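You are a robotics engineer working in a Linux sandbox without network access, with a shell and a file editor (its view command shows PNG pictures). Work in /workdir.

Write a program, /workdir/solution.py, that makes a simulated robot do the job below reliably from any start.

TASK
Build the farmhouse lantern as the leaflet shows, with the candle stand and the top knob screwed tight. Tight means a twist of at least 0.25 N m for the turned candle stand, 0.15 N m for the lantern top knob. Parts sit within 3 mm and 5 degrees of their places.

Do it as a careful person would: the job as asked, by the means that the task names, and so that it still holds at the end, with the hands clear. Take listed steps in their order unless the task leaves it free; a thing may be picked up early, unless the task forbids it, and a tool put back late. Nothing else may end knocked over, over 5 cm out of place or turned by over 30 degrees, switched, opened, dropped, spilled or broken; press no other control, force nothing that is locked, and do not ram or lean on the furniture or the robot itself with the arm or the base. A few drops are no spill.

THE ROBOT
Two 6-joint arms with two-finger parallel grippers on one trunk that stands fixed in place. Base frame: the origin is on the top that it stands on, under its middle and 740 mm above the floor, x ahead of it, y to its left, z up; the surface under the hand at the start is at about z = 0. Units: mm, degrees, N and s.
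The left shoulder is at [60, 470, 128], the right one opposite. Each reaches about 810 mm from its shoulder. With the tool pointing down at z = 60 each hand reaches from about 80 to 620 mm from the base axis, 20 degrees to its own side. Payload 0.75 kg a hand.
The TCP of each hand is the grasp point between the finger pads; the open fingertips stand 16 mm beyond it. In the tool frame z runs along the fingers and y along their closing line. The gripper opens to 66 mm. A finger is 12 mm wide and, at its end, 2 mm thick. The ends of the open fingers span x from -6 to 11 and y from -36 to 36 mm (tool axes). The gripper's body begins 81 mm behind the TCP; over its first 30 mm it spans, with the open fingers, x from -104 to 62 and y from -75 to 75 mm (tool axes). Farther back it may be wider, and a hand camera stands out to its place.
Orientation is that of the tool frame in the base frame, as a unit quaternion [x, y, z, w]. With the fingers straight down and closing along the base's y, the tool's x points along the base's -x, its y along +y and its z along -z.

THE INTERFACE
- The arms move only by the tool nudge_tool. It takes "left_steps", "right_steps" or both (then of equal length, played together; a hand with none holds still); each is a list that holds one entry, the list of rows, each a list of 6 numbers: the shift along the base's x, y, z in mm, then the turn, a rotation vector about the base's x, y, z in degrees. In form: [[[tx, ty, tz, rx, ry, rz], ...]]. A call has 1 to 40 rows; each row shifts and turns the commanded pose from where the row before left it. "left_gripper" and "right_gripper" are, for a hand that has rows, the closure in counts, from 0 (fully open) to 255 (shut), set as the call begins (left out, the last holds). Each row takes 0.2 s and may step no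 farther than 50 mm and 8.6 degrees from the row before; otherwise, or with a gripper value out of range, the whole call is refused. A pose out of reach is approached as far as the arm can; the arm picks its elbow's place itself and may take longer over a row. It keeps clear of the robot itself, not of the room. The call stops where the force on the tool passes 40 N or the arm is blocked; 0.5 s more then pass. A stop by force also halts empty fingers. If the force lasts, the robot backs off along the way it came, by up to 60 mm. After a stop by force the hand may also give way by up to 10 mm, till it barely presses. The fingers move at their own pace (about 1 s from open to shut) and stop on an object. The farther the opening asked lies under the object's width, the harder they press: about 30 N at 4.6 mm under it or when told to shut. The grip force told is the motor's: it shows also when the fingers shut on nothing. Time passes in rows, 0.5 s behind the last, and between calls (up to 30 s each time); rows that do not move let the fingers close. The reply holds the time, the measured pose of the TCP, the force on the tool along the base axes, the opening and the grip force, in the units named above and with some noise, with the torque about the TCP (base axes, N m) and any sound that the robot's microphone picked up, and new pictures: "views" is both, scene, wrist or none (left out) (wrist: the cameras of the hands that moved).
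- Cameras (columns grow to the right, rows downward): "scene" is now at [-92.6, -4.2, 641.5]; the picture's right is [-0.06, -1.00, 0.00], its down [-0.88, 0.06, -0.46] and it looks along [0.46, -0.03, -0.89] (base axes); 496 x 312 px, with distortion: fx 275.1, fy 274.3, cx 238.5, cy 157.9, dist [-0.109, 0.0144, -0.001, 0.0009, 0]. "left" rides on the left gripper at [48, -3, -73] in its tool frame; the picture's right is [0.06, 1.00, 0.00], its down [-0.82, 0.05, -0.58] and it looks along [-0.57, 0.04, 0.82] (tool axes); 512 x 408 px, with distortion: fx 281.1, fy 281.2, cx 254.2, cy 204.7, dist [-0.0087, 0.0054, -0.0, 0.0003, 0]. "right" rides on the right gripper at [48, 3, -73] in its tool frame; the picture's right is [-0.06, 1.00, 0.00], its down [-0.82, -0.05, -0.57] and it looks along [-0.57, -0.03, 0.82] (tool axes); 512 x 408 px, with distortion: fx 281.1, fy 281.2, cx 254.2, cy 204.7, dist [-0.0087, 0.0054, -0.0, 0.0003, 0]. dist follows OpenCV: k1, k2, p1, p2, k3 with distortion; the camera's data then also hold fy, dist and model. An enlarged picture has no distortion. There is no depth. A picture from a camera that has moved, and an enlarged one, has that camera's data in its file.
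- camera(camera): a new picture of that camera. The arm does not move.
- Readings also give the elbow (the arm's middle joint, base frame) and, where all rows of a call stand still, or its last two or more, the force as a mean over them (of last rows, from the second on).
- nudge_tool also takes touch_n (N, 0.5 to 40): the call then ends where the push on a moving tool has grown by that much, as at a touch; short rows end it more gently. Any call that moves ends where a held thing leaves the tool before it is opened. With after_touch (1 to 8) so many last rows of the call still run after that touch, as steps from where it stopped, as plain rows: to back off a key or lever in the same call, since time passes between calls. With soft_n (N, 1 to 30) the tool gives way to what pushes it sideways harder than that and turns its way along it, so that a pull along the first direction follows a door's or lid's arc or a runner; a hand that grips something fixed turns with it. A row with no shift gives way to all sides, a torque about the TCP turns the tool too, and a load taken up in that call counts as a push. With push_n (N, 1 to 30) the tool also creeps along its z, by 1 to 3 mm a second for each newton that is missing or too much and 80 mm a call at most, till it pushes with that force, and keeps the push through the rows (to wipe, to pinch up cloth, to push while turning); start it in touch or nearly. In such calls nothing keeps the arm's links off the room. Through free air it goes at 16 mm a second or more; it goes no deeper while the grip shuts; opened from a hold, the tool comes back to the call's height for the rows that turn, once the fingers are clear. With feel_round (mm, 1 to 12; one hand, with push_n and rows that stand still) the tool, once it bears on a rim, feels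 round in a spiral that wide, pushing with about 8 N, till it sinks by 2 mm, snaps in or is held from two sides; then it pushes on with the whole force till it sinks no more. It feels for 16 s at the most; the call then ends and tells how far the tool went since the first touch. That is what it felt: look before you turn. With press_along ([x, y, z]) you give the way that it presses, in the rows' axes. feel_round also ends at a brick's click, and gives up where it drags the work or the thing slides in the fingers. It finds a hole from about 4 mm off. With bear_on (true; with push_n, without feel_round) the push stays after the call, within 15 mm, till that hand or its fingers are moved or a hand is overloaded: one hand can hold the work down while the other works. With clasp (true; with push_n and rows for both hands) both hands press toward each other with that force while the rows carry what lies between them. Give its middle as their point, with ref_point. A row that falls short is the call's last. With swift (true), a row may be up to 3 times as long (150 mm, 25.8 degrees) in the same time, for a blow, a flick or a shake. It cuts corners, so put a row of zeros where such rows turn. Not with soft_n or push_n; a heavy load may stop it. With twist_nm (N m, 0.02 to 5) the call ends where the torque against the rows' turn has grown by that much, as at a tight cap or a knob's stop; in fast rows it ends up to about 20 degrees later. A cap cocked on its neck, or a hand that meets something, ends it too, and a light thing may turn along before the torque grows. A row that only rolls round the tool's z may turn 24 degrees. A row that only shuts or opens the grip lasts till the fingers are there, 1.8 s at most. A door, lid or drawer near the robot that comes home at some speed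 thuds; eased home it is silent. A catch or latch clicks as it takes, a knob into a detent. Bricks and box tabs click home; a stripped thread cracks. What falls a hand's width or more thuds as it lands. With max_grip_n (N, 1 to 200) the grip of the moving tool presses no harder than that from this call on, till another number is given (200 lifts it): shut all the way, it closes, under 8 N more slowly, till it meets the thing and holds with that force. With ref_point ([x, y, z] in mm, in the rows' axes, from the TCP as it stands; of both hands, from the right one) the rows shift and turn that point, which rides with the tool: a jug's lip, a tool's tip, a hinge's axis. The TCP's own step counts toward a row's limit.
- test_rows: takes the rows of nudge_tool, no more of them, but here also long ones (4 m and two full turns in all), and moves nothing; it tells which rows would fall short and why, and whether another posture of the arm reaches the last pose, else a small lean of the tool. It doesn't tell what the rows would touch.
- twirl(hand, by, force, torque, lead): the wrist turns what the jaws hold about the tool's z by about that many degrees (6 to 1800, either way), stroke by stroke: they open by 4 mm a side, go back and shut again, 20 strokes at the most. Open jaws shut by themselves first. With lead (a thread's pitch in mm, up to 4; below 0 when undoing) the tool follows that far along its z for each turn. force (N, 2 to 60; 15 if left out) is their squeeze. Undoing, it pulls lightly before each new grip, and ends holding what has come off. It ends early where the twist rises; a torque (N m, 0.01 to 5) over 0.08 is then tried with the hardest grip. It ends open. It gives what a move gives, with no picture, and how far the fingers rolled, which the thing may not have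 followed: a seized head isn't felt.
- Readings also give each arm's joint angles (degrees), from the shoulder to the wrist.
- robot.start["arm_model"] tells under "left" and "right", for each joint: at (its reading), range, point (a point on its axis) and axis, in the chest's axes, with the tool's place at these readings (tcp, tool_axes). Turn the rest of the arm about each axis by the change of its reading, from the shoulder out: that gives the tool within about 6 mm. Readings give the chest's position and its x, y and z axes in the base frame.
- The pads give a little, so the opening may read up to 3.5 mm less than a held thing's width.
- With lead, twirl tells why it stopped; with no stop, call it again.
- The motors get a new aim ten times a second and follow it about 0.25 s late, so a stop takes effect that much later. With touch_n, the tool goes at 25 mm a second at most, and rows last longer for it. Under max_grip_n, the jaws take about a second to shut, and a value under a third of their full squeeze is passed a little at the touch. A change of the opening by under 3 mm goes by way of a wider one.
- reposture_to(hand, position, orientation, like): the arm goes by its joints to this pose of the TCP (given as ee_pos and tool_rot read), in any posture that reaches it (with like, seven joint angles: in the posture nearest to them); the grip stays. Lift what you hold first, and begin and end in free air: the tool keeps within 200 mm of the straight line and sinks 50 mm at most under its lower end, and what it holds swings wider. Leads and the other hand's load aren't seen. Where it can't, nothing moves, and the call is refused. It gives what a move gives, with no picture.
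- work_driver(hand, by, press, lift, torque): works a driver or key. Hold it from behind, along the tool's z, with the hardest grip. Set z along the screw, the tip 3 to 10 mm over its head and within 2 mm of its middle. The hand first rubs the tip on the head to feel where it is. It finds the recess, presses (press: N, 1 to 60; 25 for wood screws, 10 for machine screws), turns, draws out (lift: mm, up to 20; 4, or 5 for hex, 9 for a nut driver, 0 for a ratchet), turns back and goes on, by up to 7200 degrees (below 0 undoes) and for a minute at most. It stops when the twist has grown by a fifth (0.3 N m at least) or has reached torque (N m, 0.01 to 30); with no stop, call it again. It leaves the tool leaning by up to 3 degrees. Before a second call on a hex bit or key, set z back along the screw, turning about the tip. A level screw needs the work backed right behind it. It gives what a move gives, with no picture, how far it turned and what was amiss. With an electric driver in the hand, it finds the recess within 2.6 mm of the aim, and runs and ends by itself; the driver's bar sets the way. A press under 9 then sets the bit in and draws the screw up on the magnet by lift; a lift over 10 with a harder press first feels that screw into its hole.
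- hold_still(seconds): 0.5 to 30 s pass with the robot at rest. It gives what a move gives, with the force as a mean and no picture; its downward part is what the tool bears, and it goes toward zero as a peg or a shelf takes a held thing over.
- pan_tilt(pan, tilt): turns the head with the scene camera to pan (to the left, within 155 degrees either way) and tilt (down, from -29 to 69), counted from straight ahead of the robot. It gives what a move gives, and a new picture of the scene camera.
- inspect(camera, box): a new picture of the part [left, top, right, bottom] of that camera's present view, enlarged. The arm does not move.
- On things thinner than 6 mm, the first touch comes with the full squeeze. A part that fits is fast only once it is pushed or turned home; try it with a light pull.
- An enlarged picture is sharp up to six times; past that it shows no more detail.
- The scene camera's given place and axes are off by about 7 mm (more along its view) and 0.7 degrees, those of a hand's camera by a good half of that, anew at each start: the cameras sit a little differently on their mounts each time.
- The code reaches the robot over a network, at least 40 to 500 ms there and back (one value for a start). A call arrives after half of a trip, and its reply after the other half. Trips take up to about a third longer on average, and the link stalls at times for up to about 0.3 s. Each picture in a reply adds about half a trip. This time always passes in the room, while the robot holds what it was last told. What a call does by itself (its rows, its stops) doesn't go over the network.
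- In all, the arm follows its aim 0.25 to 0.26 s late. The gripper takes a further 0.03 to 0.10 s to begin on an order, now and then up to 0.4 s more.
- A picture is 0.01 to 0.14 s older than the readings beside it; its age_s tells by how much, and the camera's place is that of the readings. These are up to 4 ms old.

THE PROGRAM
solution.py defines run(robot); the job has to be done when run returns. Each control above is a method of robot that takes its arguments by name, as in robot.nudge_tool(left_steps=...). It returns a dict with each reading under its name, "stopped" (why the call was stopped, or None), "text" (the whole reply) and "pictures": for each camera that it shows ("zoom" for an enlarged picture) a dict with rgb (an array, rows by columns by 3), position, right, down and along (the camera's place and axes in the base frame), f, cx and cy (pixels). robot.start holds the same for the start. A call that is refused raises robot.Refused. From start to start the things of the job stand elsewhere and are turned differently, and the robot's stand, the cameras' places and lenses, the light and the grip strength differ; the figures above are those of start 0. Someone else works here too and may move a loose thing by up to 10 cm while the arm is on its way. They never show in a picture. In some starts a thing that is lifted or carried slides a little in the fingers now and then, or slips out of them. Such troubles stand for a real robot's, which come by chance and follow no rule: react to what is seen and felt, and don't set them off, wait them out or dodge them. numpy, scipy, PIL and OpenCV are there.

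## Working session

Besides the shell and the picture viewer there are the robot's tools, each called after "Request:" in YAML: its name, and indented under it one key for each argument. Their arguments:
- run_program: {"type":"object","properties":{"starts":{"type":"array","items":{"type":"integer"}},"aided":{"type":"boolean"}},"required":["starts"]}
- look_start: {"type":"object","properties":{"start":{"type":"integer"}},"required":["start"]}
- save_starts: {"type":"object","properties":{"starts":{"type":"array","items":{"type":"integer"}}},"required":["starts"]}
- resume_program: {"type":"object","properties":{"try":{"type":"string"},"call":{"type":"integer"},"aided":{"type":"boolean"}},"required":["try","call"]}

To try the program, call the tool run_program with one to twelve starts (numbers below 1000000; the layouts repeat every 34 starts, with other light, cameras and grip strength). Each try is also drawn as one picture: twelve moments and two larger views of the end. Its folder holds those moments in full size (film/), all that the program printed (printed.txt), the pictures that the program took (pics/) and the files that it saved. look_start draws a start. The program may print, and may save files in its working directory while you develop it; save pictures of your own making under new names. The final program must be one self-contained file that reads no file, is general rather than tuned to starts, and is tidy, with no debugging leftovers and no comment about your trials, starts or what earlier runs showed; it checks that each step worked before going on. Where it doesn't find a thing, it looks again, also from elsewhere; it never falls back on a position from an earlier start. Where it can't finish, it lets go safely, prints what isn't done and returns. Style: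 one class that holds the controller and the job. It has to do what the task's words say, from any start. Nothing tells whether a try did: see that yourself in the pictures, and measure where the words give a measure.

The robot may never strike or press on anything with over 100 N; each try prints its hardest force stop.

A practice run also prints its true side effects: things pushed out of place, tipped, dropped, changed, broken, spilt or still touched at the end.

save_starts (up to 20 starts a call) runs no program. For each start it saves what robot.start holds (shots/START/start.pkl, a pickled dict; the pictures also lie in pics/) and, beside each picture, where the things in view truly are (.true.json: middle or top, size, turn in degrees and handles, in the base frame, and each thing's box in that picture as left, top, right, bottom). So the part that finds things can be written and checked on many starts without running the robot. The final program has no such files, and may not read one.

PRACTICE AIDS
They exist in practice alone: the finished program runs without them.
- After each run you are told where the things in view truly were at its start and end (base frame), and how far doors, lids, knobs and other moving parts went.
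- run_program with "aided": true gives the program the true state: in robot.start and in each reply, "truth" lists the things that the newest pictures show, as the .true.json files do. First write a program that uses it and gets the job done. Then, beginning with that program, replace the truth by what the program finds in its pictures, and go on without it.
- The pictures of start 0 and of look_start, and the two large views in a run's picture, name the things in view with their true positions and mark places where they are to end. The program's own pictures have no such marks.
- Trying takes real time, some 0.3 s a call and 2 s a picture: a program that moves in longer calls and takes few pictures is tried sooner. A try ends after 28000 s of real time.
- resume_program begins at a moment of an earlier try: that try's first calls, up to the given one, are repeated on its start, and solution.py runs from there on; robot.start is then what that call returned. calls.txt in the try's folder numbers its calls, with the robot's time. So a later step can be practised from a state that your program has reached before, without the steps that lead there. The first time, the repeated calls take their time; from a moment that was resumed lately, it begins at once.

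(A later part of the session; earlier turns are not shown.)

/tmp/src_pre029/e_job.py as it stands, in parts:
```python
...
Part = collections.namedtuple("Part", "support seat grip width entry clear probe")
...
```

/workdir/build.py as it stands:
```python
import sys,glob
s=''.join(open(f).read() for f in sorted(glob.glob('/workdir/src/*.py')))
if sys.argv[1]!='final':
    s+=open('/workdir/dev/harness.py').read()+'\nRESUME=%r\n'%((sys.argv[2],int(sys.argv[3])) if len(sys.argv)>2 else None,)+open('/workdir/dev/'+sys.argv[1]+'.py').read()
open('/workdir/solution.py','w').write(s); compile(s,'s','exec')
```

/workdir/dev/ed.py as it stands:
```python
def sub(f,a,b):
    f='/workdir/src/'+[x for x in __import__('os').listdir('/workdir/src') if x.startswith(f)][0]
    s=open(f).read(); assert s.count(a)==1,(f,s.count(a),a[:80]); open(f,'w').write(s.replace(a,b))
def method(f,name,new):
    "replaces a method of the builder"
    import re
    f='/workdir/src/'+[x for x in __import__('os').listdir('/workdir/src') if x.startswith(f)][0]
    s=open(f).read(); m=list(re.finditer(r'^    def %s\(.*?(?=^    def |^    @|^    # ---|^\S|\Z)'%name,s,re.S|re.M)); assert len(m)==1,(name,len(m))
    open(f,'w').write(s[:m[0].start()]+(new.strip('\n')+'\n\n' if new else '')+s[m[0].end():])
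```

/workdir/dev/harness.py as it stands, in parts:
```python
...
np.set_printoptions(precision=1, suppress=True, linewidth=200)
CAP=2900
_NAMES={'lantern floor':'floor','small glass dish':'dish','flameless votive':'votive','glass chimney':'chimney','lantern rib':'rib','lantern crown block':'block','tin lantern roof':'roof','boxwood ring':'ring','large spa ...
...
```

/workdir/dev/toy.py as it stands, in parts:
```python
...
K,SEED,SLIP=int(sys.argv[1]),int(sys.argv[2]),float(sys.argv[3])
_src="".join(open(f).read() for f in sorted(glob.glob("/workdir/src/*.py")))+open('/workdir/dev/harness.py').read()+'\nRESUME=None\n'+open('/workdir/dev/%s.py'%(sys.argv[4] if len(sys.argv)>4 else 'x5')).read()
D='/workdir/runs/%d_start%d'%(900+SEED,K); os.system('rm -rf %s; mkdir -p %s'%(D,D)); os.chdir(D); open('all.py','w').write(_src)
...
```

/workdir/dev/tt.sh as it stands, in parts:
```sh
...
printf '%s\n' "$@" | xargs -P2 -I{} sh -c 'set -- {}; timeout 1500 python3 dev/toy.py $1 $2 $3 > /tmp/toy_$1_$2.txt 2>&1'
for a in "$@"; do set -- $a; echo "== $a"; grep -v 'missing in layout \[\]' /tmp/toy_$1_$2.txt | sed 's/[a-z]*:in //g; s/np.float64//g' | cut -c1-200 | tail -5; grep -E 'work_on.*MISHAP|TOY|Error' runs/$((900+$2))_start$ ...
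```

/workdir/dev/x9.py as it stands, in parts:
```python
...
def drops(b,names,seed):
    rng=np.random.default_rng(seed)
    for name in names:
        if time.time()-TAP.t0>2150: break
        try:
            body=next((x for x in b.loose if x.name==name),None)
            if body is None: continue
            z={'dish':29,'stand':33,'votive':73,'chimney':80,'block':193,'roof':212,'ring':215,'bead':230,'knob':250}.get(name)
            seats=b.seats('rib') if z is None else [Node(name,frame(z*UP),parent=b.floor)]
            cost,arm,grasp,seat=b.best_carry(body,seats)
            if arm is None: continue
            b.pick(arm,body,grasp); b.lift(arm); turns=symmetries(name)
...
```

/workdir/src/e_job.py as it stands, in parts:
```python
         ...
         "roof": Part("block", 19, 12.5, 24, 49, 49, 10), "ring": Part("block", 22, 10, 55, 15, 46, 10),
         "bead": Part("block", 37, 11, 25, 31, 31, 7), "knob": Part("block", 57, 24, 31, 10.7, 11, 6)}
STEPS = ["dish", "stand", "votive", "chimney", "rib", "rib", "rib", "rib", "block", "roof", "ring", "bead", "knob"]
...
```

```bash
cd /workdir && python3 - <<'E'
import sys; sys.path.insert(0,'/workdir/dev')
from ed import *
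sub('e','"bead": Part("block", 37, 11, 25','"bead": Part("block", 37, 9.5, 25')
E
sed -i 's/^CAP=2900/CAP=3000/' dev/harness.py; sed -i 's/TAP.t0>2150/TAP.t0>2000/' dev/x9.py; pkill -f toy.py; python3 build.py x9 && rm -rf /tmp/src_029 && cp -r src /tmp/src_029
```

```text
(no output)
```

Request:
run_program:
  starts: [17,18,19,20,21,22,23,41,42,44,49]
  aided: true

```text
start 17: the program ran to its end; ended at 2068 s after 724 calls; force stops 2, the hardest at 58 N; side effects: none; picture: runs/029_start17/film.png
truly, at the start (base frame, mm): lantern floor middle [381.0, 61.0, 22.0], turned 70.0 degrees; small glass dish middle [387.0, -173.0, 12.0], turned -3.0 degrees; flameless votive middle [155.0, -62.0, 29.0], turned -166.0 degrees; glass chimney middle [528.0, -244.0, 31.0], turned -63.0 degrees; lantern rib middle [301.0, 511.0, 13.0], turned -80.0 degrees; lantern rib middle [317.0, 466.0, 13.0], turned -80.0 degrees; lantern rib middle [317.0, 419.0, 13.0], turned -80.0 degrees; lantern rib middle [333.0, 373.0, 13.0], turned -80.0 degrees; lantern crown block middle [280.0, -152.0, 38.0], turned -93.0 degrees; tin lantern roof middle [195.0, -302.0, 13.0], turned -3.0 degrees; boxwood ring middle [198.0, -391.0, 7.0], turned 76.0 degrees; large spacer bead middle [172.0, 91.0, 10.0], turned -56.0 degrees; turned candle stand middle [322.0, -273.0, 31.0], turned 175.0 degrees; lantern top knob middle [162.0, 166.0, 20.0], turned 61.0 degrees; lantern parts tray middle [295.0, -233.0, 7.0], turned -93.0 degrees; lantern leaflet middle [640.0, 94.0, 133.0], turned -91.0 degrees
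truly, at the end (base frame, mm): lantern floor middle [376.0, 80.0, 22.0], turned -34.0 degrees; small glass dish middle [375.0, 80.0, 37.0], turned -23.0 degrees; flameless votive middle [376.0, 79.0, 101.0], turned 161.0 degrees; glass chimney middle [376.0, 79.0, 111.0], turned -10.0 degrees; lantern rib middle [298.0, 517.0, 13.0], turned -80.0 degrees; lantern rib middle [297.0, 487.0, 13.0], turned -151.0 degrees; lantern rib middle [351.0, 42.0, 106.0], turned -124.0 degrees; lantern rib middle [400.0, 117.0, 106.0], turned 56.0 degrees; lantern crown block middle [280.0, -152.0, 38.0], turned -93.0 degrees; tin lantern roof middle [195.0, -302.0, 13.0], turned -3.0 degrees; boxwood ring middle [198.0, -391.0, 7.0], turned 76.0 degrees; large spacer bead middle [172.0, 91.0, 10.0], turned -56.0 degrees; turned candle stand middle [376.0, 80.0, 60.0], turned 107.0 degrees; lantern top knob middle [162.0, 166.0, 20.0], turned 61.0 degrees; lantern rib tray middle [313.0, 441.0, 7.0], turned -80.0 degrees; lantern parts tray middle [295.0, -233.0, 7.0], turned -93.0 degrees
EXC TimeoutError('cap')

start 18: the program ran to its end; ended at 1902 s after 887 calls; force stops 0; side effects: lantern finial is still touched; picture: runs/029_start18/film.png
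truly, at the start (base frame, mm): lantern floor middle [398.0, 117.0, 22.0], turned 116.0 degrees; small glass dish middle [413.0, -209.0, 12.0], turned -8.0 degrees; flameless votive middle [323.0, -328.0, 33.0], turned -163.0 degrees; glass chimney middle [398.0, -308.0, 35.0], turned 110.0 degrees; lantern rib middle [370.0, 466.0, 13.0], turned -90.0 degrees; lantern rib middle [378.0, 419.0, 13.0], turned -90.0 degrees; lantern rib middle [370.0, 372.0, 13.0], turned -90.0 degrees; lantern rib middle [378.0, 325.0, 13.0], turned -90.0 degrees; lantern crown block middle [308.0, -179.0, 38.0], turned -98.0 degrees; tin lantern roof middle [124.0, -205.0, 9.0], turned -100.0 degrees; boxwood ring middle [204.0, 56.0, 7.0], turned -151.0 degrees; large spacer bead middle [262.0, -287.0, 14.0], turned -97.0 degrees; turned candle stand middle [342.0, -62.0, 27.0], turned 10.0 degrees; lantern top knob middle [119.0, 301.0, 20.0], turned -14.0 degrees; lantern parts tray middle [317.0, -261.0, 7.0], turned -98.0 degrees; lantern leaflet middle [639.0, 80.0, 133.0], turned -90.0 degrees
truly, at the end (base frame, mm): lantern floor middle [362.0, 111.0, 22.0], turned -67.0 degrees; small glass dish middle [361.0, 111.0, 37.0], turned -168.0 degrees; flameless votive middle [361.0, 110.0, 101.0], turned 133.0 degrees; glass chimney middle [361.0, 111.0, 111.0], turned -93.0 degrees; lantern rib middle [379.0, 69.0, 106.0], turned -67.0 degrees; lantern rib middle [319.0, 93.0, 106.0], turned -157.0 degrees; lantern rib middle [404.0, 129.0, 106.0], turned 23.0 degrees; lantern rib middle [343.0, 154.0, 106.0], turned 113.0 degrees; lantern crown block middle [361.0, 112.0, 227.0], turned -70.0 degrees; tin lantern roof middle [361.0, 112.0, 222.0], turned -138.0 degrees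; boxwood ring middle [361.0, 112.0, 223.0], turned -130.0 degrees; large spacer bead middle [361.0, 112.0, 241.0], turned 175.0 degrees; turned candle stand middle [362.0, 111.0, 60.0], turned -169.0 degrees; lantern top knob middle [363.0, 112.0, 278.0], turned -23.0 degrees; lantern leaflet middle [639.0, 80.0, 133.0], turned -90.0 degrees; lantern rib tray middle [370.0, 395.0, 7.0], turned -90.0 degrees
EXC TimeoutError('cap')

start 19: the program ran to its end; ended at 2028 s after 847 calls; force stops 0; side effects: lantern finial is still touched; picture: runs/029_start19/film.png
truly, at the start (base frame, mm): lantern floor middle [414.0, 99.0, 22.0], turned 0.0 degrees; small glass dish middle [344.0, -147.0, 12.0], turned 15.0 degrees; flameless votive middle [502.0, -73.0, 29.0], turned -7.0 degrees; glass chimney middle [264.0, -1.0, 31.0], turned -57.0 degrees; lantern rib middle [317.0, 498.0, 13.0], turned -102.0 degrees; lantern rib middle [315.0, 451.0, 13.0], turned -102.0 degrees; lantern rib middle [297.0, 407.0, 13.0], turned -102.0 degrees; lantern rib middle [294.0, 359.0, 13.0], turned -102.0 degrees; lantern crown block middle [236.0, -161.0, 38.0], turned -75.0 degrees; tin lantern roof middle [78.0, -257.0, 9.0], turned 109.0 degrees; boxwood ring middle [236.0, -339.0, 11.0], turned 124.0 degrees; large spacer bead middle [600.0, -210.0, 10.0], turned 40.0 degrees; turned candle stand middle [380.0, -252.0, 31.0], turned 90.0 degrees; lantern top knob middle [192.0, 566.0, 24.0], turned -132.0 degrees; lantern parts tray middle [276.0, -233.0, 7.0], turned -75.0 degrees; lantern leaflet middle [642.0, 152.0, 133.0], turned -91.0 degrees
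truly, at the end (base frame, mm): lantern floor middle [379.0, 105.0, 22.0], turned -166.0 degrees; small glass dish middle [379.0, 105.0, 37.0], turned -156.0 degrees; flameless votive middle [379.0, 104.0, 101.0], turned -154.0 degrees; glass chimney middle [378.0, 104.0, 111.0], turned 135.0 degrees; lantern rib middle [390.0, 60.0, 106.0], turned -77.0 degrees; lantern rib middle [368.0, 149.0, 106.0], turned 104.0 degrees; lantern rib middle [334.0, 94.0, 106.0], turned -167.0 degrees; lantern rib middle [424.0, 115.0, 106.0], turned 14.0 degrees; lantern crown block middle [379.0, 104.0, 227.0], turned -77.0 degrees; tin lantern roof middle [379.0, 104.0, 222.0], turned 134.0 degrees; boxwood ring middle [379.0, 103.0, 223.0], turned 155.0 degrees; large spacer bead middle [379.0, 104.0, 241.0], turned 36.0 degrees; turned candle stand middle [379.0, 105.0, 60.0], turned -134.0 degrees; lantern top knob middle [379.0, 105.0, 278.0], turned -2.0 degrees; lantern leaflet middle [642.0, 152.0, 133.0], turned -91.0 degrees; lantern parts tray middle [276.0, -233.0, 7.0], turned -75.0 degrees
EXC TimeoutError('cap')

start 20: the program ran to its end; ended at 1784 s after 911 calls; force stops 0; side effects: none; picture: runs/029_start20/film.png
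truly, at the start (base frame, mm): lantern floor middle [406.0, 126.0, 22.0], turned -90.0 degrees; small glass dish middle [409.0, -235.0, 12.0], turned -98.0 degrees; flameless votive middle [584.0, -250.0, 29.0], turned -50.0 degrees; glass chimney middle [417.0, -363.0, 35.0], turned 29.0 degrees; lantern rib middle [328.0, 481.0, 13.0], turned -103.0 degrees; lantern rib middle [326.0, 433.0, 13.0], turned -103.0 degrees; lantern rib middle [307.0, 389.0, 13.0], turned -103.0 degrees; lantern rib middle [305.0, 341.0, 13.0], turned -103.0 degrees; lantern crown block middle [233.0, -193.0, 38.0], turned -150.0 degrees; tin lantern roof middle [192.0, -312.0, 13.0], turned -113.0 degrees; boxwood ring middle [174.0, 61.0, 7.0], turned 54.0 degrees; large spacer bead middle [215.0, -80.0, 10.0], turned -137.0 degrees; turned candle stand middle [349.0, -52.0, 27.0], turned -148.0 degrees; lantern top knob middle [200.0, 139.0, 20.0], turned 21.0 degrees; lantern parts tray middle [310.0, -259.0, 7.0], turned -96.0 degrees; lantern leaflet middle [644.0, 60.0, 133.0], turned -90.0 degrees
truly, at the end (base frame, mm): lantern floor middle [379.0, 117.0, 22.0], turned 121.0 degrees; small glass dish middle [379.0, 117.0, 37.0], turned -154.0 degrees; flameless votive middle [379.0, 117.0, 101.0], turned 139.0 degrees; glass chimney middle [379.0, 117.0, 111.0], turned 5.0 degrees; lantern rib middle [402.0, 78.0, 106.0], turned -59.0 degrees; lantern rib middle [355.0, 157.0, 106.0], turned 121.0 degrees; lantern rib middle [339.0, 94.0, 106.0], turned -149.0 degrees; lantern rib middle [418.0, 141.0, 106.0], turned 31.0 degrees; lantern crown block middle [379.0, 117.0, 227.0], turned -59.0 degrees; tin lantern roof middle [378.0, 117.0, 222.0], turned 170.0 degrees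; boxwood ring middle [379.0, 116.0, 223.0], turned 75.0 degrees; large spacer bead middle [215.0, -80.0, 10.0], turned -137.0 degrees; turned candle stand middle [379.0, 117.0, 60.0], turned 39.0 degrees; lantern top knob middle [200.0, 139.0, 20.0], turned 21.0 degrees; lantern leaflet middle [644.0, 60.0, 133.0], turned -90.0 degrees; lantern rib tray middle [313.0, 412.0, 7.0], turned -103.0 degrees
EXC TimeoutError('cap')

start 21: the program ran to its end; ended at 1994 s after 764 calls; force stops 0; side effects: none; picture: runs/029_start21/film.png
truly, at the start (base frame, mm): lantern floor middle [356.0, 28.0, 22.0], turned -94.0 degrees; small glass dish middle [408.0, -232.0, 12.0], turned 35.0 degrees; flameless votive middle [375.0, -112.0, 29.0], turned 141.0 degrees; glass chimney middle [359.0, -458.0, 31.0], turned -142.0 degrees; lantern rib middle [354.0, 455.0, 13.0], turned -88.0 degrees; lantern rib middle [364.0, 409.0, 13.0], turned -88.0 degrees; lantern rib middle [357.0, 361.0, 13.0], turned -88.0 degrees; lantern rib middle [367.0, 315.0, 13.0], turned -88.0 degrees; lantern crown block middle [63.0, -287.0, 34.0], turned -95.0 degrees; tin lantern roof middle [273.0, -359.0, 13.0], turned 0.0 degrees; boxwood ring middle [193.0, 76.0, 7.0], turned -161.0 degrees; large spacer bead middle [261.0, -225.0, 14.0], turned 136.0 degrees; turned candle stand middle [452.0, -370.0, 31.0], turned -105.0 degrees; lantern top knob middle [441.0, 172.0, 20.0], turned -56.0 degrees; lantern rib tray middle [357.0, 384.0, 7.0], turned -88.0 degrees; lantern parts tray middle [370.0, -285.0, 7.0], turned -90.0 degrees
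truly, at the end (base frame, mm): lantern floor middle [339.0, 69.0, 22.0], turned 105.0 degrees; small glass dish middle [339.0, 70.0, 37.0], turned -10.0 degrees; flameless votive middle [339.0, 69.0, 101.0], turned -73.0 degrees; glass chimney middle [338.0, 69.0, 111.0], turned 71.0 degrees; lantern rib middle [351.0, 24.0, 106.0], turned -75.0 degrees; lantern rib middle [295.0, 57.0, 106.0], turned -165.0 degrees; lantern rib middle [384.0, 80.0, 106.0], turned 15.0 degrees; lantern rib middle [328.0, 113.0, 106.0], turned 105.0 degrees; lantern crown block middle [339.0, 69.0, 227.0], turned 13.0 degrees; tin lantern roof middle [339.0, 69.0, 222.0], turned -28.0 degrees; boxwood ring middle [339.0, 69.0, 223.0], turned -148.0 degrees; large spacer bead middle [339.0, 68.0, 241.0], turned 86.0 degrees; turned candle stand middle [339.0, 69.0, 60.0], turned 39.0 degrees; lantern top knob middle [339.0, 69.0, 276.0], turned 176.0 degrees; lantern leaflet middle [642.0, 30.0, 133.0], turned -91.0 degrees; lantern rib tray middle [357.0, 384.0, 7.0], turned -88.0 degrees
EXC TimeoutError('cap')

start 22: the program ran to its end; ended at 1792 s after 948 calls; force stops 0; side effects: lantern finial is still touched; picture: runs/029_start22/film.png
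truly, at the start (base frame, mm): lantern floor middle [293.0, 55.0, 22.0], turned 163.0 degrees; small glass dish middle [458.0, -170.0, 12.0], turned 0.0 degrees; flameless votive middle [251.0, -226.0, 33.0], turned 46.0 degrees; glass chimney middle [232.0, -422.0, 31.0], turned -81.0 degrees; lantern rib middle [323.0, 427.0, 13.0], turned -100.0 degrees; lantern rib middle [323.0, 379.0, 13.0], turned -100.0 degrees; lantern rib middle [307.0, 334.0, 13.0], turned -100.0 degrees; lantern rib middle [307.0, 287.0, 13.0], turned -100.0 degrees; lantern crown block middle [479.0, 22.0, 34.0], turned 78.0 degrees; tin lantern roof middle [357.0, -301.0, 13.0], turned 0.0 degrees; boxwood ring middle [141.0, -170.0, 7.0], turned 177.0 degrees; large spacer bead middle [76.0, -244.0, 10.0], turned -36.0 degrees; turned candle stand middle [470.0, -305.0, 31.0], turned 0.0 degrees; lantern parts tray middle [370.0, -235.0, 7.0], turned -90.0 degrees; lantern leaflet middle [645.0, 81.0, 133.0], turned -91.0 degrees; lantern rib tray middle [311.0, 357.0, 7.0], turned -100.0 degrees
truly, at the end (base frame, mm): lantern floor middle [288.0, 101.0, 22.0], turned -35.0 degrees; small glass dish middle [287.0, 100.0, 37.0], turned -101.0 degrees; flameless votive middle [287.0, 101.0, 101.0], turned -77.0 degrees; glass chimney middle [287.0, 100.0, 111.0], turned 26.0 degrees; lantern rib middle [250.0, 127.0, 106.0], turned 145.0 degrees; lantern rib middle [261.0, 63.0, 106.0], turned -125.0 degrees; lantern rib middle [314.0, 139.0, 106.0], turned 55.0 degrees; lantern rib middle [325.0, 75.0, 106.0], turned -35.0 degrees; lantern crown block middle [287.0, 101.0, 227.0], turned 55.0 degrees; tin lantern roof middle [287.0, 101.0, 222.0], turned 106.0 degrees; boxwood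 ring middle [287.0, 101.0, 223.0], turned 123.0 degrees; large spacer bead middle [287.0, 101.0, 241.0], turned -78.0 degrees; turned candle stand middle [288.0, 101.0, 60.0], turned 113.0 degrees; lantern top knob middle [287.0, 101.0, 278.0], turned 125.0 degrees; lantern rib tray middle [311.0, 357.0, 7.0], turned -100.0 degrees; lantern leaflet middle [645.0, 81.0, 133.0], turned -91.0 degrees
EXC TimeoutError('cap')

start 23: the program ran to its end; ended at 1078 s after 521 calls; force stops 0; side effects: none; picture: runs/029_start23/film.png
truly, at the start (base frame, mm): lantern floor middle [361.0, 34.0, 22.0], turned -95.0 degrees; small glass dish middle [403.0, -236.0, 12.0], turned -3.0 degrees; flameless votive middle [377.0, -113.0, 29.0], turned 154.0 degrees; glass chimney middle [176.0, -63.0, 31.0], turned 60.0 degrees; lantern rib middle [320.0, 428.0, 13.0], turned -85.0 degrees; lantern rib middle [332.0, 381.0, 13.0], turned -85.0 degrees; lantern rib middle [328.0, 334.0, 13.0], turned -85.0 degrees; lantern rib middle [340.0, 288.0, 13.0], turned -85.0 degrees; lantern crown block middle [169.0, 49.0, 34.0], turned -105.0 degrees; tin lantern roof middle [210.0, -364.0, 13.0], turned -3.0 degrees; boxwood ring middle [265.0, -206.0, 11.0], turned 75.0 degrees; large spacer bead middle [175.0, -284.0, 14.0], turned 33.0 degrees; turned candle stand middle [557.0, -210.0, 27.0], turned -163.0 degrees; lantern top knob middle [448.0, 174.0, 20.0], turned -164.0 degrees; lantern parts tray middle [311.0, -296.0, 7.0], turned -93.0 degrees; lantern rib tray middle [326.0, 357.0, 7.0], turned -85.0 degrees
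truly, at the end (base frame, mm): lantern floor middle [342.0, 55.0, 22.0], turned -145.0 degrees; small glass dish middle [343.0, 55.0, 37.0], turned 32.0 degrees; flameless votive middle [343.0, 55.0, 101.0], turned 168.0 degrees; glass chimney middle [342.0, 54.0, 111.0], turned 93.0 degrees; lantern rib middle [320.0, 428.0, 13.0], turned -85.0 degrees; lantern rib middle [332.0, 381.0, 13.0], turned -85.0 degrees; lantern rib middle [327.0, 337.0, 13.0], turned -85.0 degrees; lantern rib middle [317.0, 91.0, 106.0], turned 125.0 degrees; lantern crown block middle [169.0, 49.0, 34.0], turned -105.0 degrees; tin lantern roof middle [210.0, -364.0, 13.0], turned -3.0 degrees; boxwood ring middle [265.0, -206.0, 11.0], turned 75.0 degrees; large spacer bead middle [175.0, -284.0, 14.0], turned 33.0 degrees; turned candle stand middle [342.0, 55.0, 60.0], turned -155.0 degrees; lantern top knob middle [448.0, 174.0, 20.0], turned -164.0 degrees; lantern rib tray middle [326.0, 357.0, 7.0], turned -85.0 degrees; lantern parts tray middle [311.0, -296.0, 7.0], turned -93.0 degrees
Giving up: the lantern floor is out of sight. Not done: rib, rib, rib, block, roof, ring, bead, knob.
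undone ['rib', 'rib', 'rib', 'block', 'roof', 'ring', 'bead', 'knob']

start 41: the program ran to its end; ended at 1514 s after 414 calls; force stops 0; side effects: none; picture: runs/029_start41/film.png
truly, at the start (base frame, mm): lantern floor middle [368.0, 125.0, 22.0], turned -10.0 degrees; small glass dish middle [458.0, -170.0, 12.0], turned 0.0 degrees; flameless votive middle [571.0, -281.0, 29.0], turned -41.0 degrees; glass chimney middle [175.0, -291.0, 31.0], turned -120.0 degrees; lantern rib middle [370.0, 466.0, 13.0], turned -90.0 degrees; lantern rib middle [378.0, 419.0, 13.0], turned -90.0 degrees; lantern rib middle [370.0, 372.0, 13.0], turned -90.0 degrees; lantern rib middle [378.0, 325.0, 13.0], turned -90.0 degrees; lantern crown block middle [350.0, -155.0, 38.0], turned -90.0 degrees; tin lantern roof middle [238.0, -58.0, 9.0], turned -112.0 degrees; boxwood ring middle [195.0, 142.0, 7.0], turned -38.0 degrees; large spacer bead middle [405.0, -22.0, 10.0], turned -73.0 degrees; turned candle stand middle [446.0, -327.0, 31.0], turned -46.0 degrees; lantern top knob middle [427.0, 594.0, 20.0], turned 89.0 degrees; lantern parts tray middle [370.0, -235.0, 7.0], turned -90.0 degrees; lantern rib tray middle [370.0, 395.0, 7.0], turned -90.0 degrees
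truly, at the end (base frame, mm): lantern floor middle [368.0, 125.0, 22.0], turned -10.0 degrees; small glass dish middle [458.0, -170.0, 12.0], turned 0.0 degrees; flameless votive middle [547.0, -158.0, 34.0], turned -18.0 degrees; glass chimney middle [175.0, -291.0, 31.0], turned -120.0 degrees; lantern rib middle [370.0, 466.0, 13.0], turned -90.0 degrees; lantern rib middle [378.0, 419.0, 13.0], turned -90.0 degrees; lantern rib middle [302.0, 245.0, 16.0], turned -176.0 degrees; lantern rib middle [363.0, 224.0, 9.0], turned 117.0 degrees; lantern crown block middle [350.0, -155.0, 38.0], turned -90.0 degrees; tin lantern roof middle [238.0, -58.0, 9.0], turned -112.0 degrees; boxwood ring middle [195.0, 142.0, 7.0], turned -38.0 degrees; large spacer bead middle [405.0, -22.0, 10.0], turned -73.0 degrees; turned candle stand middle [446.0, -327.0, 31.0], turned -46.0 degrees; lantern top knob middle [167.0, 31.0, 20.0], turned -108.0 degrees; lantern parts tray middle [370.0, -235.0, 7.0], turned -90.0 degrees; lantern rib tray middle [370.0, 395.0, 7.0], turned -90.0 degrees

start 42: the program ran to its end; ended at 1307 s after 430 calls; force stops 0; side effects: lantern finial on the floor; picture: runs/029_start42/film.png
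truly, at the start (base frame, mm): lantern floor middle [404.0, 39.0, 22.0], turned -17.0 degrees; small glass dish middle [369.0, -201.0, 12.0], turned 1.0 degrees; flameless votive middle [158.0, -205.0, 33.0], turned -143.0 degrees; glass chimney middle [554.0, -336.0, 31.0], turned 51.0 degrees; lantern rib middle [313.0, 390.0, 13.0], turned -87.0 degrees; lantern rib middle [324.0, 344.0, 13.0], turned -87.0 degrees; lantern rib middle [318.0, 297.0, 13.0], turned -87.0 degrees; lantern rib middle [328.0, 250.0, 13.0], turned -87.0 degrees; lantern crown block middle [182.0, 47.0, 34.0], turned -4.0 degrees; tin lantern roof middle [331.0, -477.0, 9.0], turned -127.0 degrees; boxwood ring middle [177.0, -359.0, 11.0], turned -160.0 degrees; large spacer bead middle [113.0, 7.0, 10.0], turned -101.0 degrees; turned candle stand middle [279.0, -245.0, 31.0], turned 92.0 degrees; lantern top knob middle [203.0, 530.0, 20.0], turned 96.0 degrees; lantern parts tray middle [282.0, -267.0, 7.0], turned -89.0 degrees; lantern leaflet middle [638.0, 28.0, 133.0], turned -90.0 degrees
truly, at the end (base frame, mm): lantern floor middle [404.0, 39.0, 22.0], turned -17.0 degrees; small glass dish middle [369.0, -201.0, 12.0], turned 1.0 degrees; flameless votive middle [158.0, -205.0, 33.0], turned -143.0 degrees; glass chimney middle [649.0, -466.0, 24.0], turned 134.0 degrees; lantern rib middle [313.0, 390.0, 13.0], turned -87.0 degrees; lantern rib middle [324.0, 344.0, 13.0], turned -87.0 degrees; lantern rib middle [332.0, 209.0, 20.0], turned 175.0 degrees; lantern rib middle [327.0, 235.0, 13.0], turned 174.0 degrees; lantern crown block middle [182.0, 47.0, 34.0], turned -4.0 degrees; boxwood ring middle [177.0, -359.0, 11.0], turned -160.0 degrees; large spacer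 bead middle [125.0, 15.0, 10.0], turned -99.0 degrees; turned candle stand middle [255.0, -55.0, 27.0], turned 94.0 degrees; lantern parts tray middle [282.0, -267.0, 7.0], turned -89.0 degrees; lantern rib tray middle [317.0, 319.0, 7.0], turned -87.0 degrees

start 44: the program ran to its end; ended at 1665 s after 593 calls; force stops 0; side effects: none; picture: runs/029_start44/film.png
truly, at the start (base frame, mm): lantern floor middle [334.0, 93.0, 22.0], turned -66.0 degrees; small glass dish middle [458.0, -170.0, 12.0], turned 0.0 degrees; flameless votive middle [96.0, -14.0, 29.0], turned -15.0 degrees; glass chimney middle [88.0, -120.0, 31.0], turned 162.0 degrees; lantern rib middle [370.0, 466.0, 13.0], turned -90.0 degrees; lantern rib middle [378.0, 419.0, 13.0], turned -90.0 degrees; lantern rib middle [370.0, 372.0, 13.0], turned -90.0 degrees; lantern rib middle [378.0, 325.0, 13.0], turned -90.0 degrees; lantern crown block middle [307.0, -157.0, 38.0], turned -27.0 degrees; tin lantern roof middle [387.0, -289.0, 13.0], turned -7.0 degrees; boxwood ring middle [50.0, -224.0, 7.0], turned -145.0 degrees; large spacer bead middle [616.0, -152.0, 10.0], turned 103.0 degrees; turned candle stand middle [492.0, -325.0, 31.0], turned -9.0 degrees; lantern top knob middle [108.0, 262.0, 20.0], turned 19.0 degrees; lantern parts tray middle [370.0, -235.0, 7.0], turned -90.0 degrees; lantern leaflet middle [642.0, 103.0, 133.0], turned -91.0 degrees
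truly, at the end (base frame, mm): lantern floor middle [334.0, 93.0, 22.0], turned -66.0 degrees; small glass dish middle [458.0, -170.0, 12.0], turned 0.0 degrees; flameless votive middle [311.0, -195.0, 33.0], turned -14.0 degrees; glass chimney middle [155.0, -78.0, 24.0], turned 179.0 degrees; lantern rib middle [370.0, 466.0, 13.0], turned -90.0 degrees; lantern rib middle [378.0, 419.0, 13.0], turned -90.0 degrees; lantern rib middle [357.0, 228.0, 9.0], turned 106.0 degrees; lantern rib middle [379.0, 330.0, 13.0], turned -99.0 degrees; lantern crown block middle [190.0, -13.0, 34.0], turned -44.0 degrees; tin lantern roof middle [387.0, -289.0, 13.0], turned -7.0 degrees; boxwood ring middle [130.0, 106.0, 7.0], turned 37.0 degrees; large spacer bead middle [399.0, -45.0, 10.0], turned 118.0 degrees; turned candle stand middle [485.0, -202.0, 47.0], turned 9.0 degrees; lantern top knob middle [194.0, 271.0, 18.0], turned -140.0 degrees; lantern parts tray middle [370.0, -235.0, 7.0], turned -90.0 degrees; lantern rib tray middle [370.0, 395.0, 7.0], turned -90.0 degrees

start 49: the program ran to its end; ended at 1908 s after 826 calls; force stops 0; side effects: none; picture: runs/029_start49/film.png
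truly, at the start (base frame, mm): lantern floor middle [372.0, -6.0, 22.0], turned -89.0 degrees; small glass dish middle [434.0, -298.0, 12.0], turned 176.0 degrees; flameless votive middle [474.0, -141.0, 29.0], turned -179.0 degrees; glass chimney middle [221.0, -58.0, 31.0], turned -3.0 degrees; lantern rib middle [370.0, 366.0, 13.0], turned -90.0 degrees; lantern rib middle [378.0, 319.0, 13.0], turned -90.0 degrees; lantern rib middle [370.0, 272.0, 13.0], turned -90.0 degrees; lantern rib middle [378.0, 225.0, 13.0], turned -90.0 degrees; lantern crown block middle [87.0, -146.0, 34.0], turned 35.0 degrees; tin lantern roof middle [260.0, -425.0, 13.0], turned -65.0 degrees; boxwood ring middle [451.0, -419.0, 11.0], turned -174.0 degrees; large spacer bead middle [294.0, -168.0, 10.0], turned -74.0 degrees; turned candle stand middle [587.0, -323.0, 27.0], turned 27.0 degrees; lantern top knob middle [158.0, 328.0, 20.0], turned 87.0 degrees; lantern parts tray middle [370.0, -335.0, 7.0], turned -90.0 degrees; lantern rib tray middle [370.0, 295.0, 7.0], turned -90.0 degrees
truly, at the end (base frame, mm): lantern floor middle [341.0, 22.0, 22.0], turned 85.0 degrees; small glass dish middle [341.0, 21.0, 37.0], turned 145.0 degrees; flameless votive middle [341.0, 21.0, 101.0], turned 34.0 degrees; glass chimney middle [340.0, 21.0, 111.0], turned -180.0 degrees; lantern rib middle [337.0, -24.0, 106.0], turned -95.0 degrees; lantern rib middle [296.0, 26.0, 106.0], turned 175.0 degrees; lantern rib middle [387.0, 17.0, 106.0], turned -5.0 degrees; lantern rib middle [346.0, 67.0, 106.0], turned 85.0 degrees; lantern crown block middle [341.0, 22.0, 227.0], turned 84.0 degrees; tin lantern roof middle [341.0, 22.0, 222.0], turned -74.0 degrees; boxwood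 ring middle [340.0, 23.0, 223.0], turned -8.0 degrees; large spacer bead middle [342.0, 22.0, 241.0], turned -96.0 degrees; turned candle stand middle [341.0, 22.0, 60.0], turned 100.0 degrees; lantern top knob middle [341.0, 22.0, 278.0], turned -8.0 degrees; lantern leaflet middle [646.0, -37.0, 133.0], turned -90.0 degrees; lantern parts tray middle [370.0, -335.0, 7.0], turned -90.0 degrees
EXC TimeoutError('cap')
```

```bash
cd /workdir; for s in 17 18 19 20 21 22 23 49; do echo "== $s"; grep -E 'work_on.*MISHAP|END|scrutinise|!!.*(force|blocked|thud)' runs/029_start$s/trace.txt | sed -E 's/ +/ /g' | cut -c1-170 | head -24; done; grep -h END runs/029_start4[124]/trace.txt
```

```text
== 17
 270 665s work_on chimney MISHAP the chimney is not where it was 
 291 709s scrutinise chimney -> True [6 calls 4.6s] [ 565.5 -287.1 31. ] lean 0 head -122 (w20.8 l0 a0.95 k0.34) (w4.1 l8 a0.46 k0.17) (w4.1 l9 a0.49 k0.15) (w4.1 l6 a0.5
 465 1140s !! nudge_tool heard: thud|stopped in row 9 (left hand): the held thing left the tool
 465 1140s work_on rib MISHAP the rib slipped out of the fingers 
 489 1182s scrutinise rib -> False [7 calls 10.3s] [300.8 491.4 7.7] lean 74 head 25 (w6.2 l74 a0.41 k0.37) (w5.9 l64 a0.41 k0.30) (w5.8 l80 a0.48 k0.31) (w5.2 l81 a0.36 
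 497 1227s scrutinise rib -> False [6 calls 14.9s] [273.2 476.8 17.7] lean 72 head -150 (w3.8 l72 a0.38 k0.25) (w3.5 l73 a0.35 k0.25) (w3.3 l66 a0.35 k0.24) (w2.9 l66 a0.
 508 1288s scrutinise rib -> False [7 calls 16.9s] [381.1 319. 7.4] lean 116 head -170 (w3.6 l116 a0.47 k0.08) (w3.3 l84 a0.41 k0.11) (w3.0 l115 a0.42 k0.08) (w2.6 l104 a
 516 1334s scrutinise rib -> False [6 calls 13.6s] [281.9 319.5 21.7] lean 65 head 15 (w4.0 l65 a0.44 k0.20) (w3.9 l75 a0.48 k0.13) (w3.6 l74 a0.41 k0.19) (w3.0 l106 a0.3
 531 1395s scrutinise rib -> False [7 calls 14.3s] [319.4 306.8 10.4] lean 114 head -178 (w3.5 l114 a0.37 k0.10) (w2.6 l66 a0.32 k0.13) (w2.6 l73 a0.31 k0.17) (w2.3 l114 
 541 1432s !! nudge_tool stopped in row 3 (left hand): the force on the tool passed its limit at 48 N (the readings are from after the stop)
 541 1432s work_on rib MISHAP the left hand met something 
 567 1476s scrutinise rib -> True [7 calls 9.4s] [301.8 520.6 12. ] lean 90 head 9 (w10.2 l90 a0.65 k0.36) (w9.5 l89 a0.69 k0.39) (w8.2 l91 a0.66 k0.34) (w7.4 l90 a0.53 k
 573 1504s scrutinise rib -> False [6 calls 10.3s] [297.7 493.4 14.2] lean 72 head 29 (w10.2 l72 a0.59 k0.44) (w9.6 l73 a0.54 k0.45) (w9.3 l73 a0.56 k0.42) (w5.2 l66 a0.3
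 581 1545s scrutinise rib -> False [6 calls 10.1s] [257.1 465.6 10.2] lean 72 head 12 (w4.1 l72 a0.42 k0.26) (w4.0 l77 a0.41 k0.26) (w3.4 l71 a0.35 k0.25) (w2.6 l78 a0.33
 591 1588s scrutinise rib -> False [6 calls 8.1s] [319.2 503.6 11.9] lean 76 head 31 (w5.7 l76 a0.47 k0.32) (w5.4 l76 a0.46 k0.31) (w4.5 l61 a0.42 k0.29) (w4.5 l85 a0.49 
 599 1618s scrutinise rib -> False [6 calls 8.7s] [279.5 316. 19.4] lean 65 head 14 (w3.8 l65 a0.47 k0.19) (w2.8 l112 a0.31 k0.18) (w2.6 l63 a0.34 k0.17) (w2.0 l90 a0.26 
 613 1668s scrutinise rib -> False [7 calls 9.5s] [262.9 349.2 12. ] lean 90 head -65 (w0.5 l90 a0.29 k0.03) (w0.5 l90 a0.23 k0.04) (w0.3 l90 a0.18 k0.04) (w0.3 l90 a0.22
 620 1694s !! nudge_tool stopped in row 3 (left hand): the force on the tool passed its limit at 58 N (the readings are from after the stop)
 620 1694s work_on rib MISHAP the left hand met something 
 646 1742s scrutinise rib -> False [7 calls 9.0s] [300.8 520. 12. ] lean 90 head 9 (w9.6 l90 a0.58 k0.34) (w8.1 l90 a0.58 k0.35) (w8.0 l90 a0.58 k0.34) (w6.8 l90 a0.49 k0
 654 1797s scrutinise rib -> False [6 calls 8.0s] [276.6 507.2 12. ] lean 90 head -133 (w4.5 l90 a0.41 k0.24) (w4.5 l90 a0.40 k0.24) (w4.4 l90 a0.36 k0.25) (w4.2 l90 a0.3
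 660 1826s scrutinise rib -> False [6 calls 7.2s] [316.2 574.3 6.1] lean 102 head 173 (w2.4 l102 a0.35 k0.14) (w2.3 l90 a0.30 k0.09) (w2.3 l90 a0.29 k0.12) (w2.3 l90 a0.2
 671 1879s scrutinise rib -> False [6 calls 7.9s] [458.3 455. 12. ] lean 69 head 114 (w5.6 l69 a0.54 k0.23) (w4.4 l65 a0.47 k0.11) (w4.2 l72 a0.46 k0.18) (w3.3 l64 a0.36 
 678 1913s scrutinise rib -> False [7 calls 6.9s] [354.9 317.3 12.5] lean 72 head -177 (w4.7 l72 a0.49 k0.12) (w4.6 l108 a0.49 k0.11) (w2.5 l112 a0.27 k0.10) (w2.3 l64 a0
== 18
 455 1044s work_on rib MISHAP the rib is not where it was 
 484 1089s scrutinise rib -> True [6 calls 14.0s] [347.9 389.9 12. ] lean 90 head 0 (w19.8 l90 a0.84 k0.50) (w19.1 l90 a0.82 k0.49) (w19.0 l90 a0.84 k0.50) (w16.2 l89 a0.
 887 1902s END real 3016s cpu 445s rss 340 MB
== 19
 67 210s scrutinise knob -> False [4 calls 0.4s] [147.7 348.3 24.3] lean 0 head -132 (w1.5 l0 a0.50 k0.08)| [192.0, 566.0, 24.0] y-132.0 t0
 78 242s scrutinise knob -> False [6 calls 0.8s] [ 355.3 -330.5 24.3] lean 0 head 6 (w0.0 l0 a0.24 k0.00)| [192.0, 566.0, 24.0] y-132.0 t0
 86 262s scrutinise knob -> False [6 calls 0.8s] [ 97.1 -276.7 20.3] lean 0 head -24 (w1.2 l0 a0.54 k0.05)| [192.0, 566.0, 24.0] y-132.0 t0
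 735 1784s work_on knob MISHAP the knob was not found 
 760 1835s scrutinise knob -> False [8 calls 0.4s] [ 538.2 -527.8 20.3] lean 0 head 135 (w0.5 l0 a0.33 k0.01)| [192.0, 566.0, 24.0] y-132.0 t0
 777 1890s scrutinise knob -> False [6 calls 0.4s] [ 421.4 -315.5 24.3] lean 0 head 85 (w0.5 l0 a0.30 k0.01)| [192.0, 566.0, 24.0] y-132.0 t0
 786 1921s scrutinise knob -> False [7 calls 0.4s] [ 113.4 -160.5 24.3] lean 0 head -105 (w1.5 l0 a0.46 k0.05)| [192.0, 566.0, 24.0] y-132.0 t0
 786 1921s work_on knob MISHAP the knob was not found 
 811 1958s scrutinise knob -> True [6 calls 0.4s] [194.7 566.4 24.3] lean 0 head 139 (w8.7 l0 a0.83 k0.24)| [192.0, 566.0, 24.0] y-132.0 t0
 847 2027s END real 3002s cpu 436s rss 306 MB
== 20
 480 1009s work_on rib MISHAP the rib does not go in 
 808 1624s work_on roof MISHAP the roof does not go in 
 911 1780s END real 3001s cpu 422s rss 304 MB
== 21
 764 1994s END real 3001s cpu 374s rss 272 MB
== 22
 493 993s work_on rib MISHAP the rib has turned too far in the fingers 
 524 1051s scrutinise rib -> True [7 calls 14.0s] [311. 330. 12.] lean 90 head -7 (w18.1 l90 a0.83 k0.45) (w17.8 l90 a0.83 k0.45) (w17.0 l90 a0.83 k0.45) (w14.3 l90 a0.80
 745 1480s !! nudge_tool stopped in row 11 (right hand): the force on the tool changed by as much as was asked; the commanded pose now lies on the row's line, as far alon
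 818 1595s work_on bead MISHAP the bead has slid in the fingers 
 948 1792s END real 3000s cpu 475s rss 316 MB
== 23
 482 1022s work_on rib MISHAP the rib does not go in 
 521 1054s END real 1925s cpu 274s rss 272 MB
== 49
 335 804s work_on rib MISHAP the rib cannot be put in place as it is held 
 364 864s scrutinise bead -> False [7 calls 3.3s] [ 7. -262.7 27. ] lean 42 head 179 (w0.3 l42 a0.45 k0.02) (w0.2 l43 a0.43 k0.01) (w0.1 l63 a0.39 k0.01) (w0.0 l67 a0.40 
 373 898s scrutinise bead -> True [7 calls 4.5s] [ 387. -126.8 10. ] lean 0 head -16 (w9.8 l0 a0.84 k0.37) (w6.8 l90 a0.87 k0.30) (w6.8 l15 a0.87 k0.30) (w6.7 l90 a0.88 k
 826 1908s END real 3001s cpu 402s rss 300 MB
 414  1514s END real 2200s cpu 440s rss 334 MB
 430  1307s END real 2033s cpu 424s rss 298 MB
 593  1664s END real 2302s cpu 429s rss 295 MB
```

```bash
cd /workdir && grep -E 'look_at_floor|work_on|turn_floor|review|recover' runs/029_start23/trace.txt | tail -42 | sed -E 's/ +/ /g' | cut -c1-170
```

```text
 338 746s look_at_floor -> 0.63 [1 calls 0.1s] [349.9 43.3] 77.0 s:flo 0.63/337 s:sta 0.42/189
 351 794s look_at_floor -> 0.00 [3 calls 2.5s] [334.6 50.2] 20.2 s:flo 0.39/308 s:sta 0.46/246
 351 794s turn_floor 75 -> [13 calls 5.6s] [342.0, 55.0, 60.0] y-156.0 t0 floor [342.0, 55.0, 22.0] y-145.0 t0
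 351 794s work_on rib -> [14 calls 16.1s] 
 354 794s look_at_floor -> 3.16 [3 calls 2.8s] [334.5 53.3] 21.7 s:flo 0.37/308 s:sta 0.47/246
 371 845s look_at_floor -> 0.00 [3 calls 1.7s] [334.5 53.3] 21.7 s:flo 0.35/227 s:sta 0.21/277
 393 882s look_at_floor -> 2.36 [1 calls 0.2s] [334.4 53.4] 23.7 s:flo 0.25/115 s:sta 0.81/275
 411 910s look_at_floor -> 0.99 [1 calls 0.2s] [334.3 53.4] 23.6 s:flo 0.25/119 s:sta 0.81/275
 429 938s look_at_floor -> 1.15 [1 calls 0.2s] [334.3 53.4] 23.1 s:flo 0.31/118 s:sta 0.81/274
 449 970s look_at_floor -> 0.89 [1 calls 0.3s] [334.4 53.4] 23.9 s:flo 0.26/117 s:sta 0.82/272
 466 997s look_at_floor -> 0.75 [1 calls 0.2s] [334.4 53.4] 23.3 s:flo 0.30/122 s:sta 0.82/274
 482 1022s work_on rib MISHAP the rib does not go in 
 494 1054s look_at_floor MISHAP the lantern floor is out of sight s:flo 0.43/400 s:sta 0.47/270
 494 1054s review MISHAP the lantern floor is out of sight 
 494 1054s recover MISHAP the lantern floor is out of sight 
 497 1054s look_at_floor MISHAP the lantern floor is out of sight s:flo 0.39/399 s:sta 0.51/270
 497 1054s review MISHAP the lantern floor is out of sight 
 497 1054s recover MISHAP the lantern floor is out of sight 
 500 1054s look_at_floor MISHAP the lantern floor is out of sight s:flo 0.36/399 s:sta 0.54/270
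 500 1054s review MISHAP the lantern floor is out of sight 
 500 1054s recover MISHAP the lantern floor is out of sight 
 503 1054s look_at_floor MISHAP the lantern floor is out of sight s:flo 0.40/399 s:sta 0.50/270
 503 1054s review MISHAP the lantern floor is out of sight 
 503 1054s recover MISHAP the lantern floor is out of sight 
 506 1054s look_at_floor MISHAP the lantern floor is out of sight s:flo 0.43/399 s:sta 0.47/270
 506 1054s review MISHAP the lantern floor is out of sight 
 506 1054s recover MISHAP the lantern floor is out of sight 
 509 1054s look_at_floor MISHAP the lantern floor is out of sight s:flo 0.44/399 s:sta 0.45/270
 509 1054s review MISHAP the lantern floor is out of sight 
 509 1054s recover MISHAP the lantern floor is out of sight 
 512 1054s look_at_floor MISHAP the lantern floor is out of sight s:flo 0.37/399 s:sta 0.51/270
 512 1054s review MISHAP the lantern floor is out of sight 
 512 1054s recover MISHAP the lantern floor is out of sight 
 515 1054s look_at_floor MISHAP the lantern floor is out of sight s:flo 0.41/399 s:sta 0.48/270
 515 1054s review MISHAP the lantern floor is out of sight 
 515 1054s recover MISHAP the lantern floor is out of sight 
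 518 1054s look_at_floor MISHAP the lantern floor is out of sight s:flo 0.41/399 s:sta 0.49/270
 518 1054s review MISHAP the lantern floor is out of sight 
 518 1054s recover MISHAP the lantern floor is out of sight 
 521 1054s look_at_floor MISHAP the lantern floor is out of sight s:flo 0.41/399 s:sta 0.47/270
 521 1054s review MISHAP the lantern floor is out of sight 
 521 1054s recover MISHAP the lantern floor is out of sight 
```

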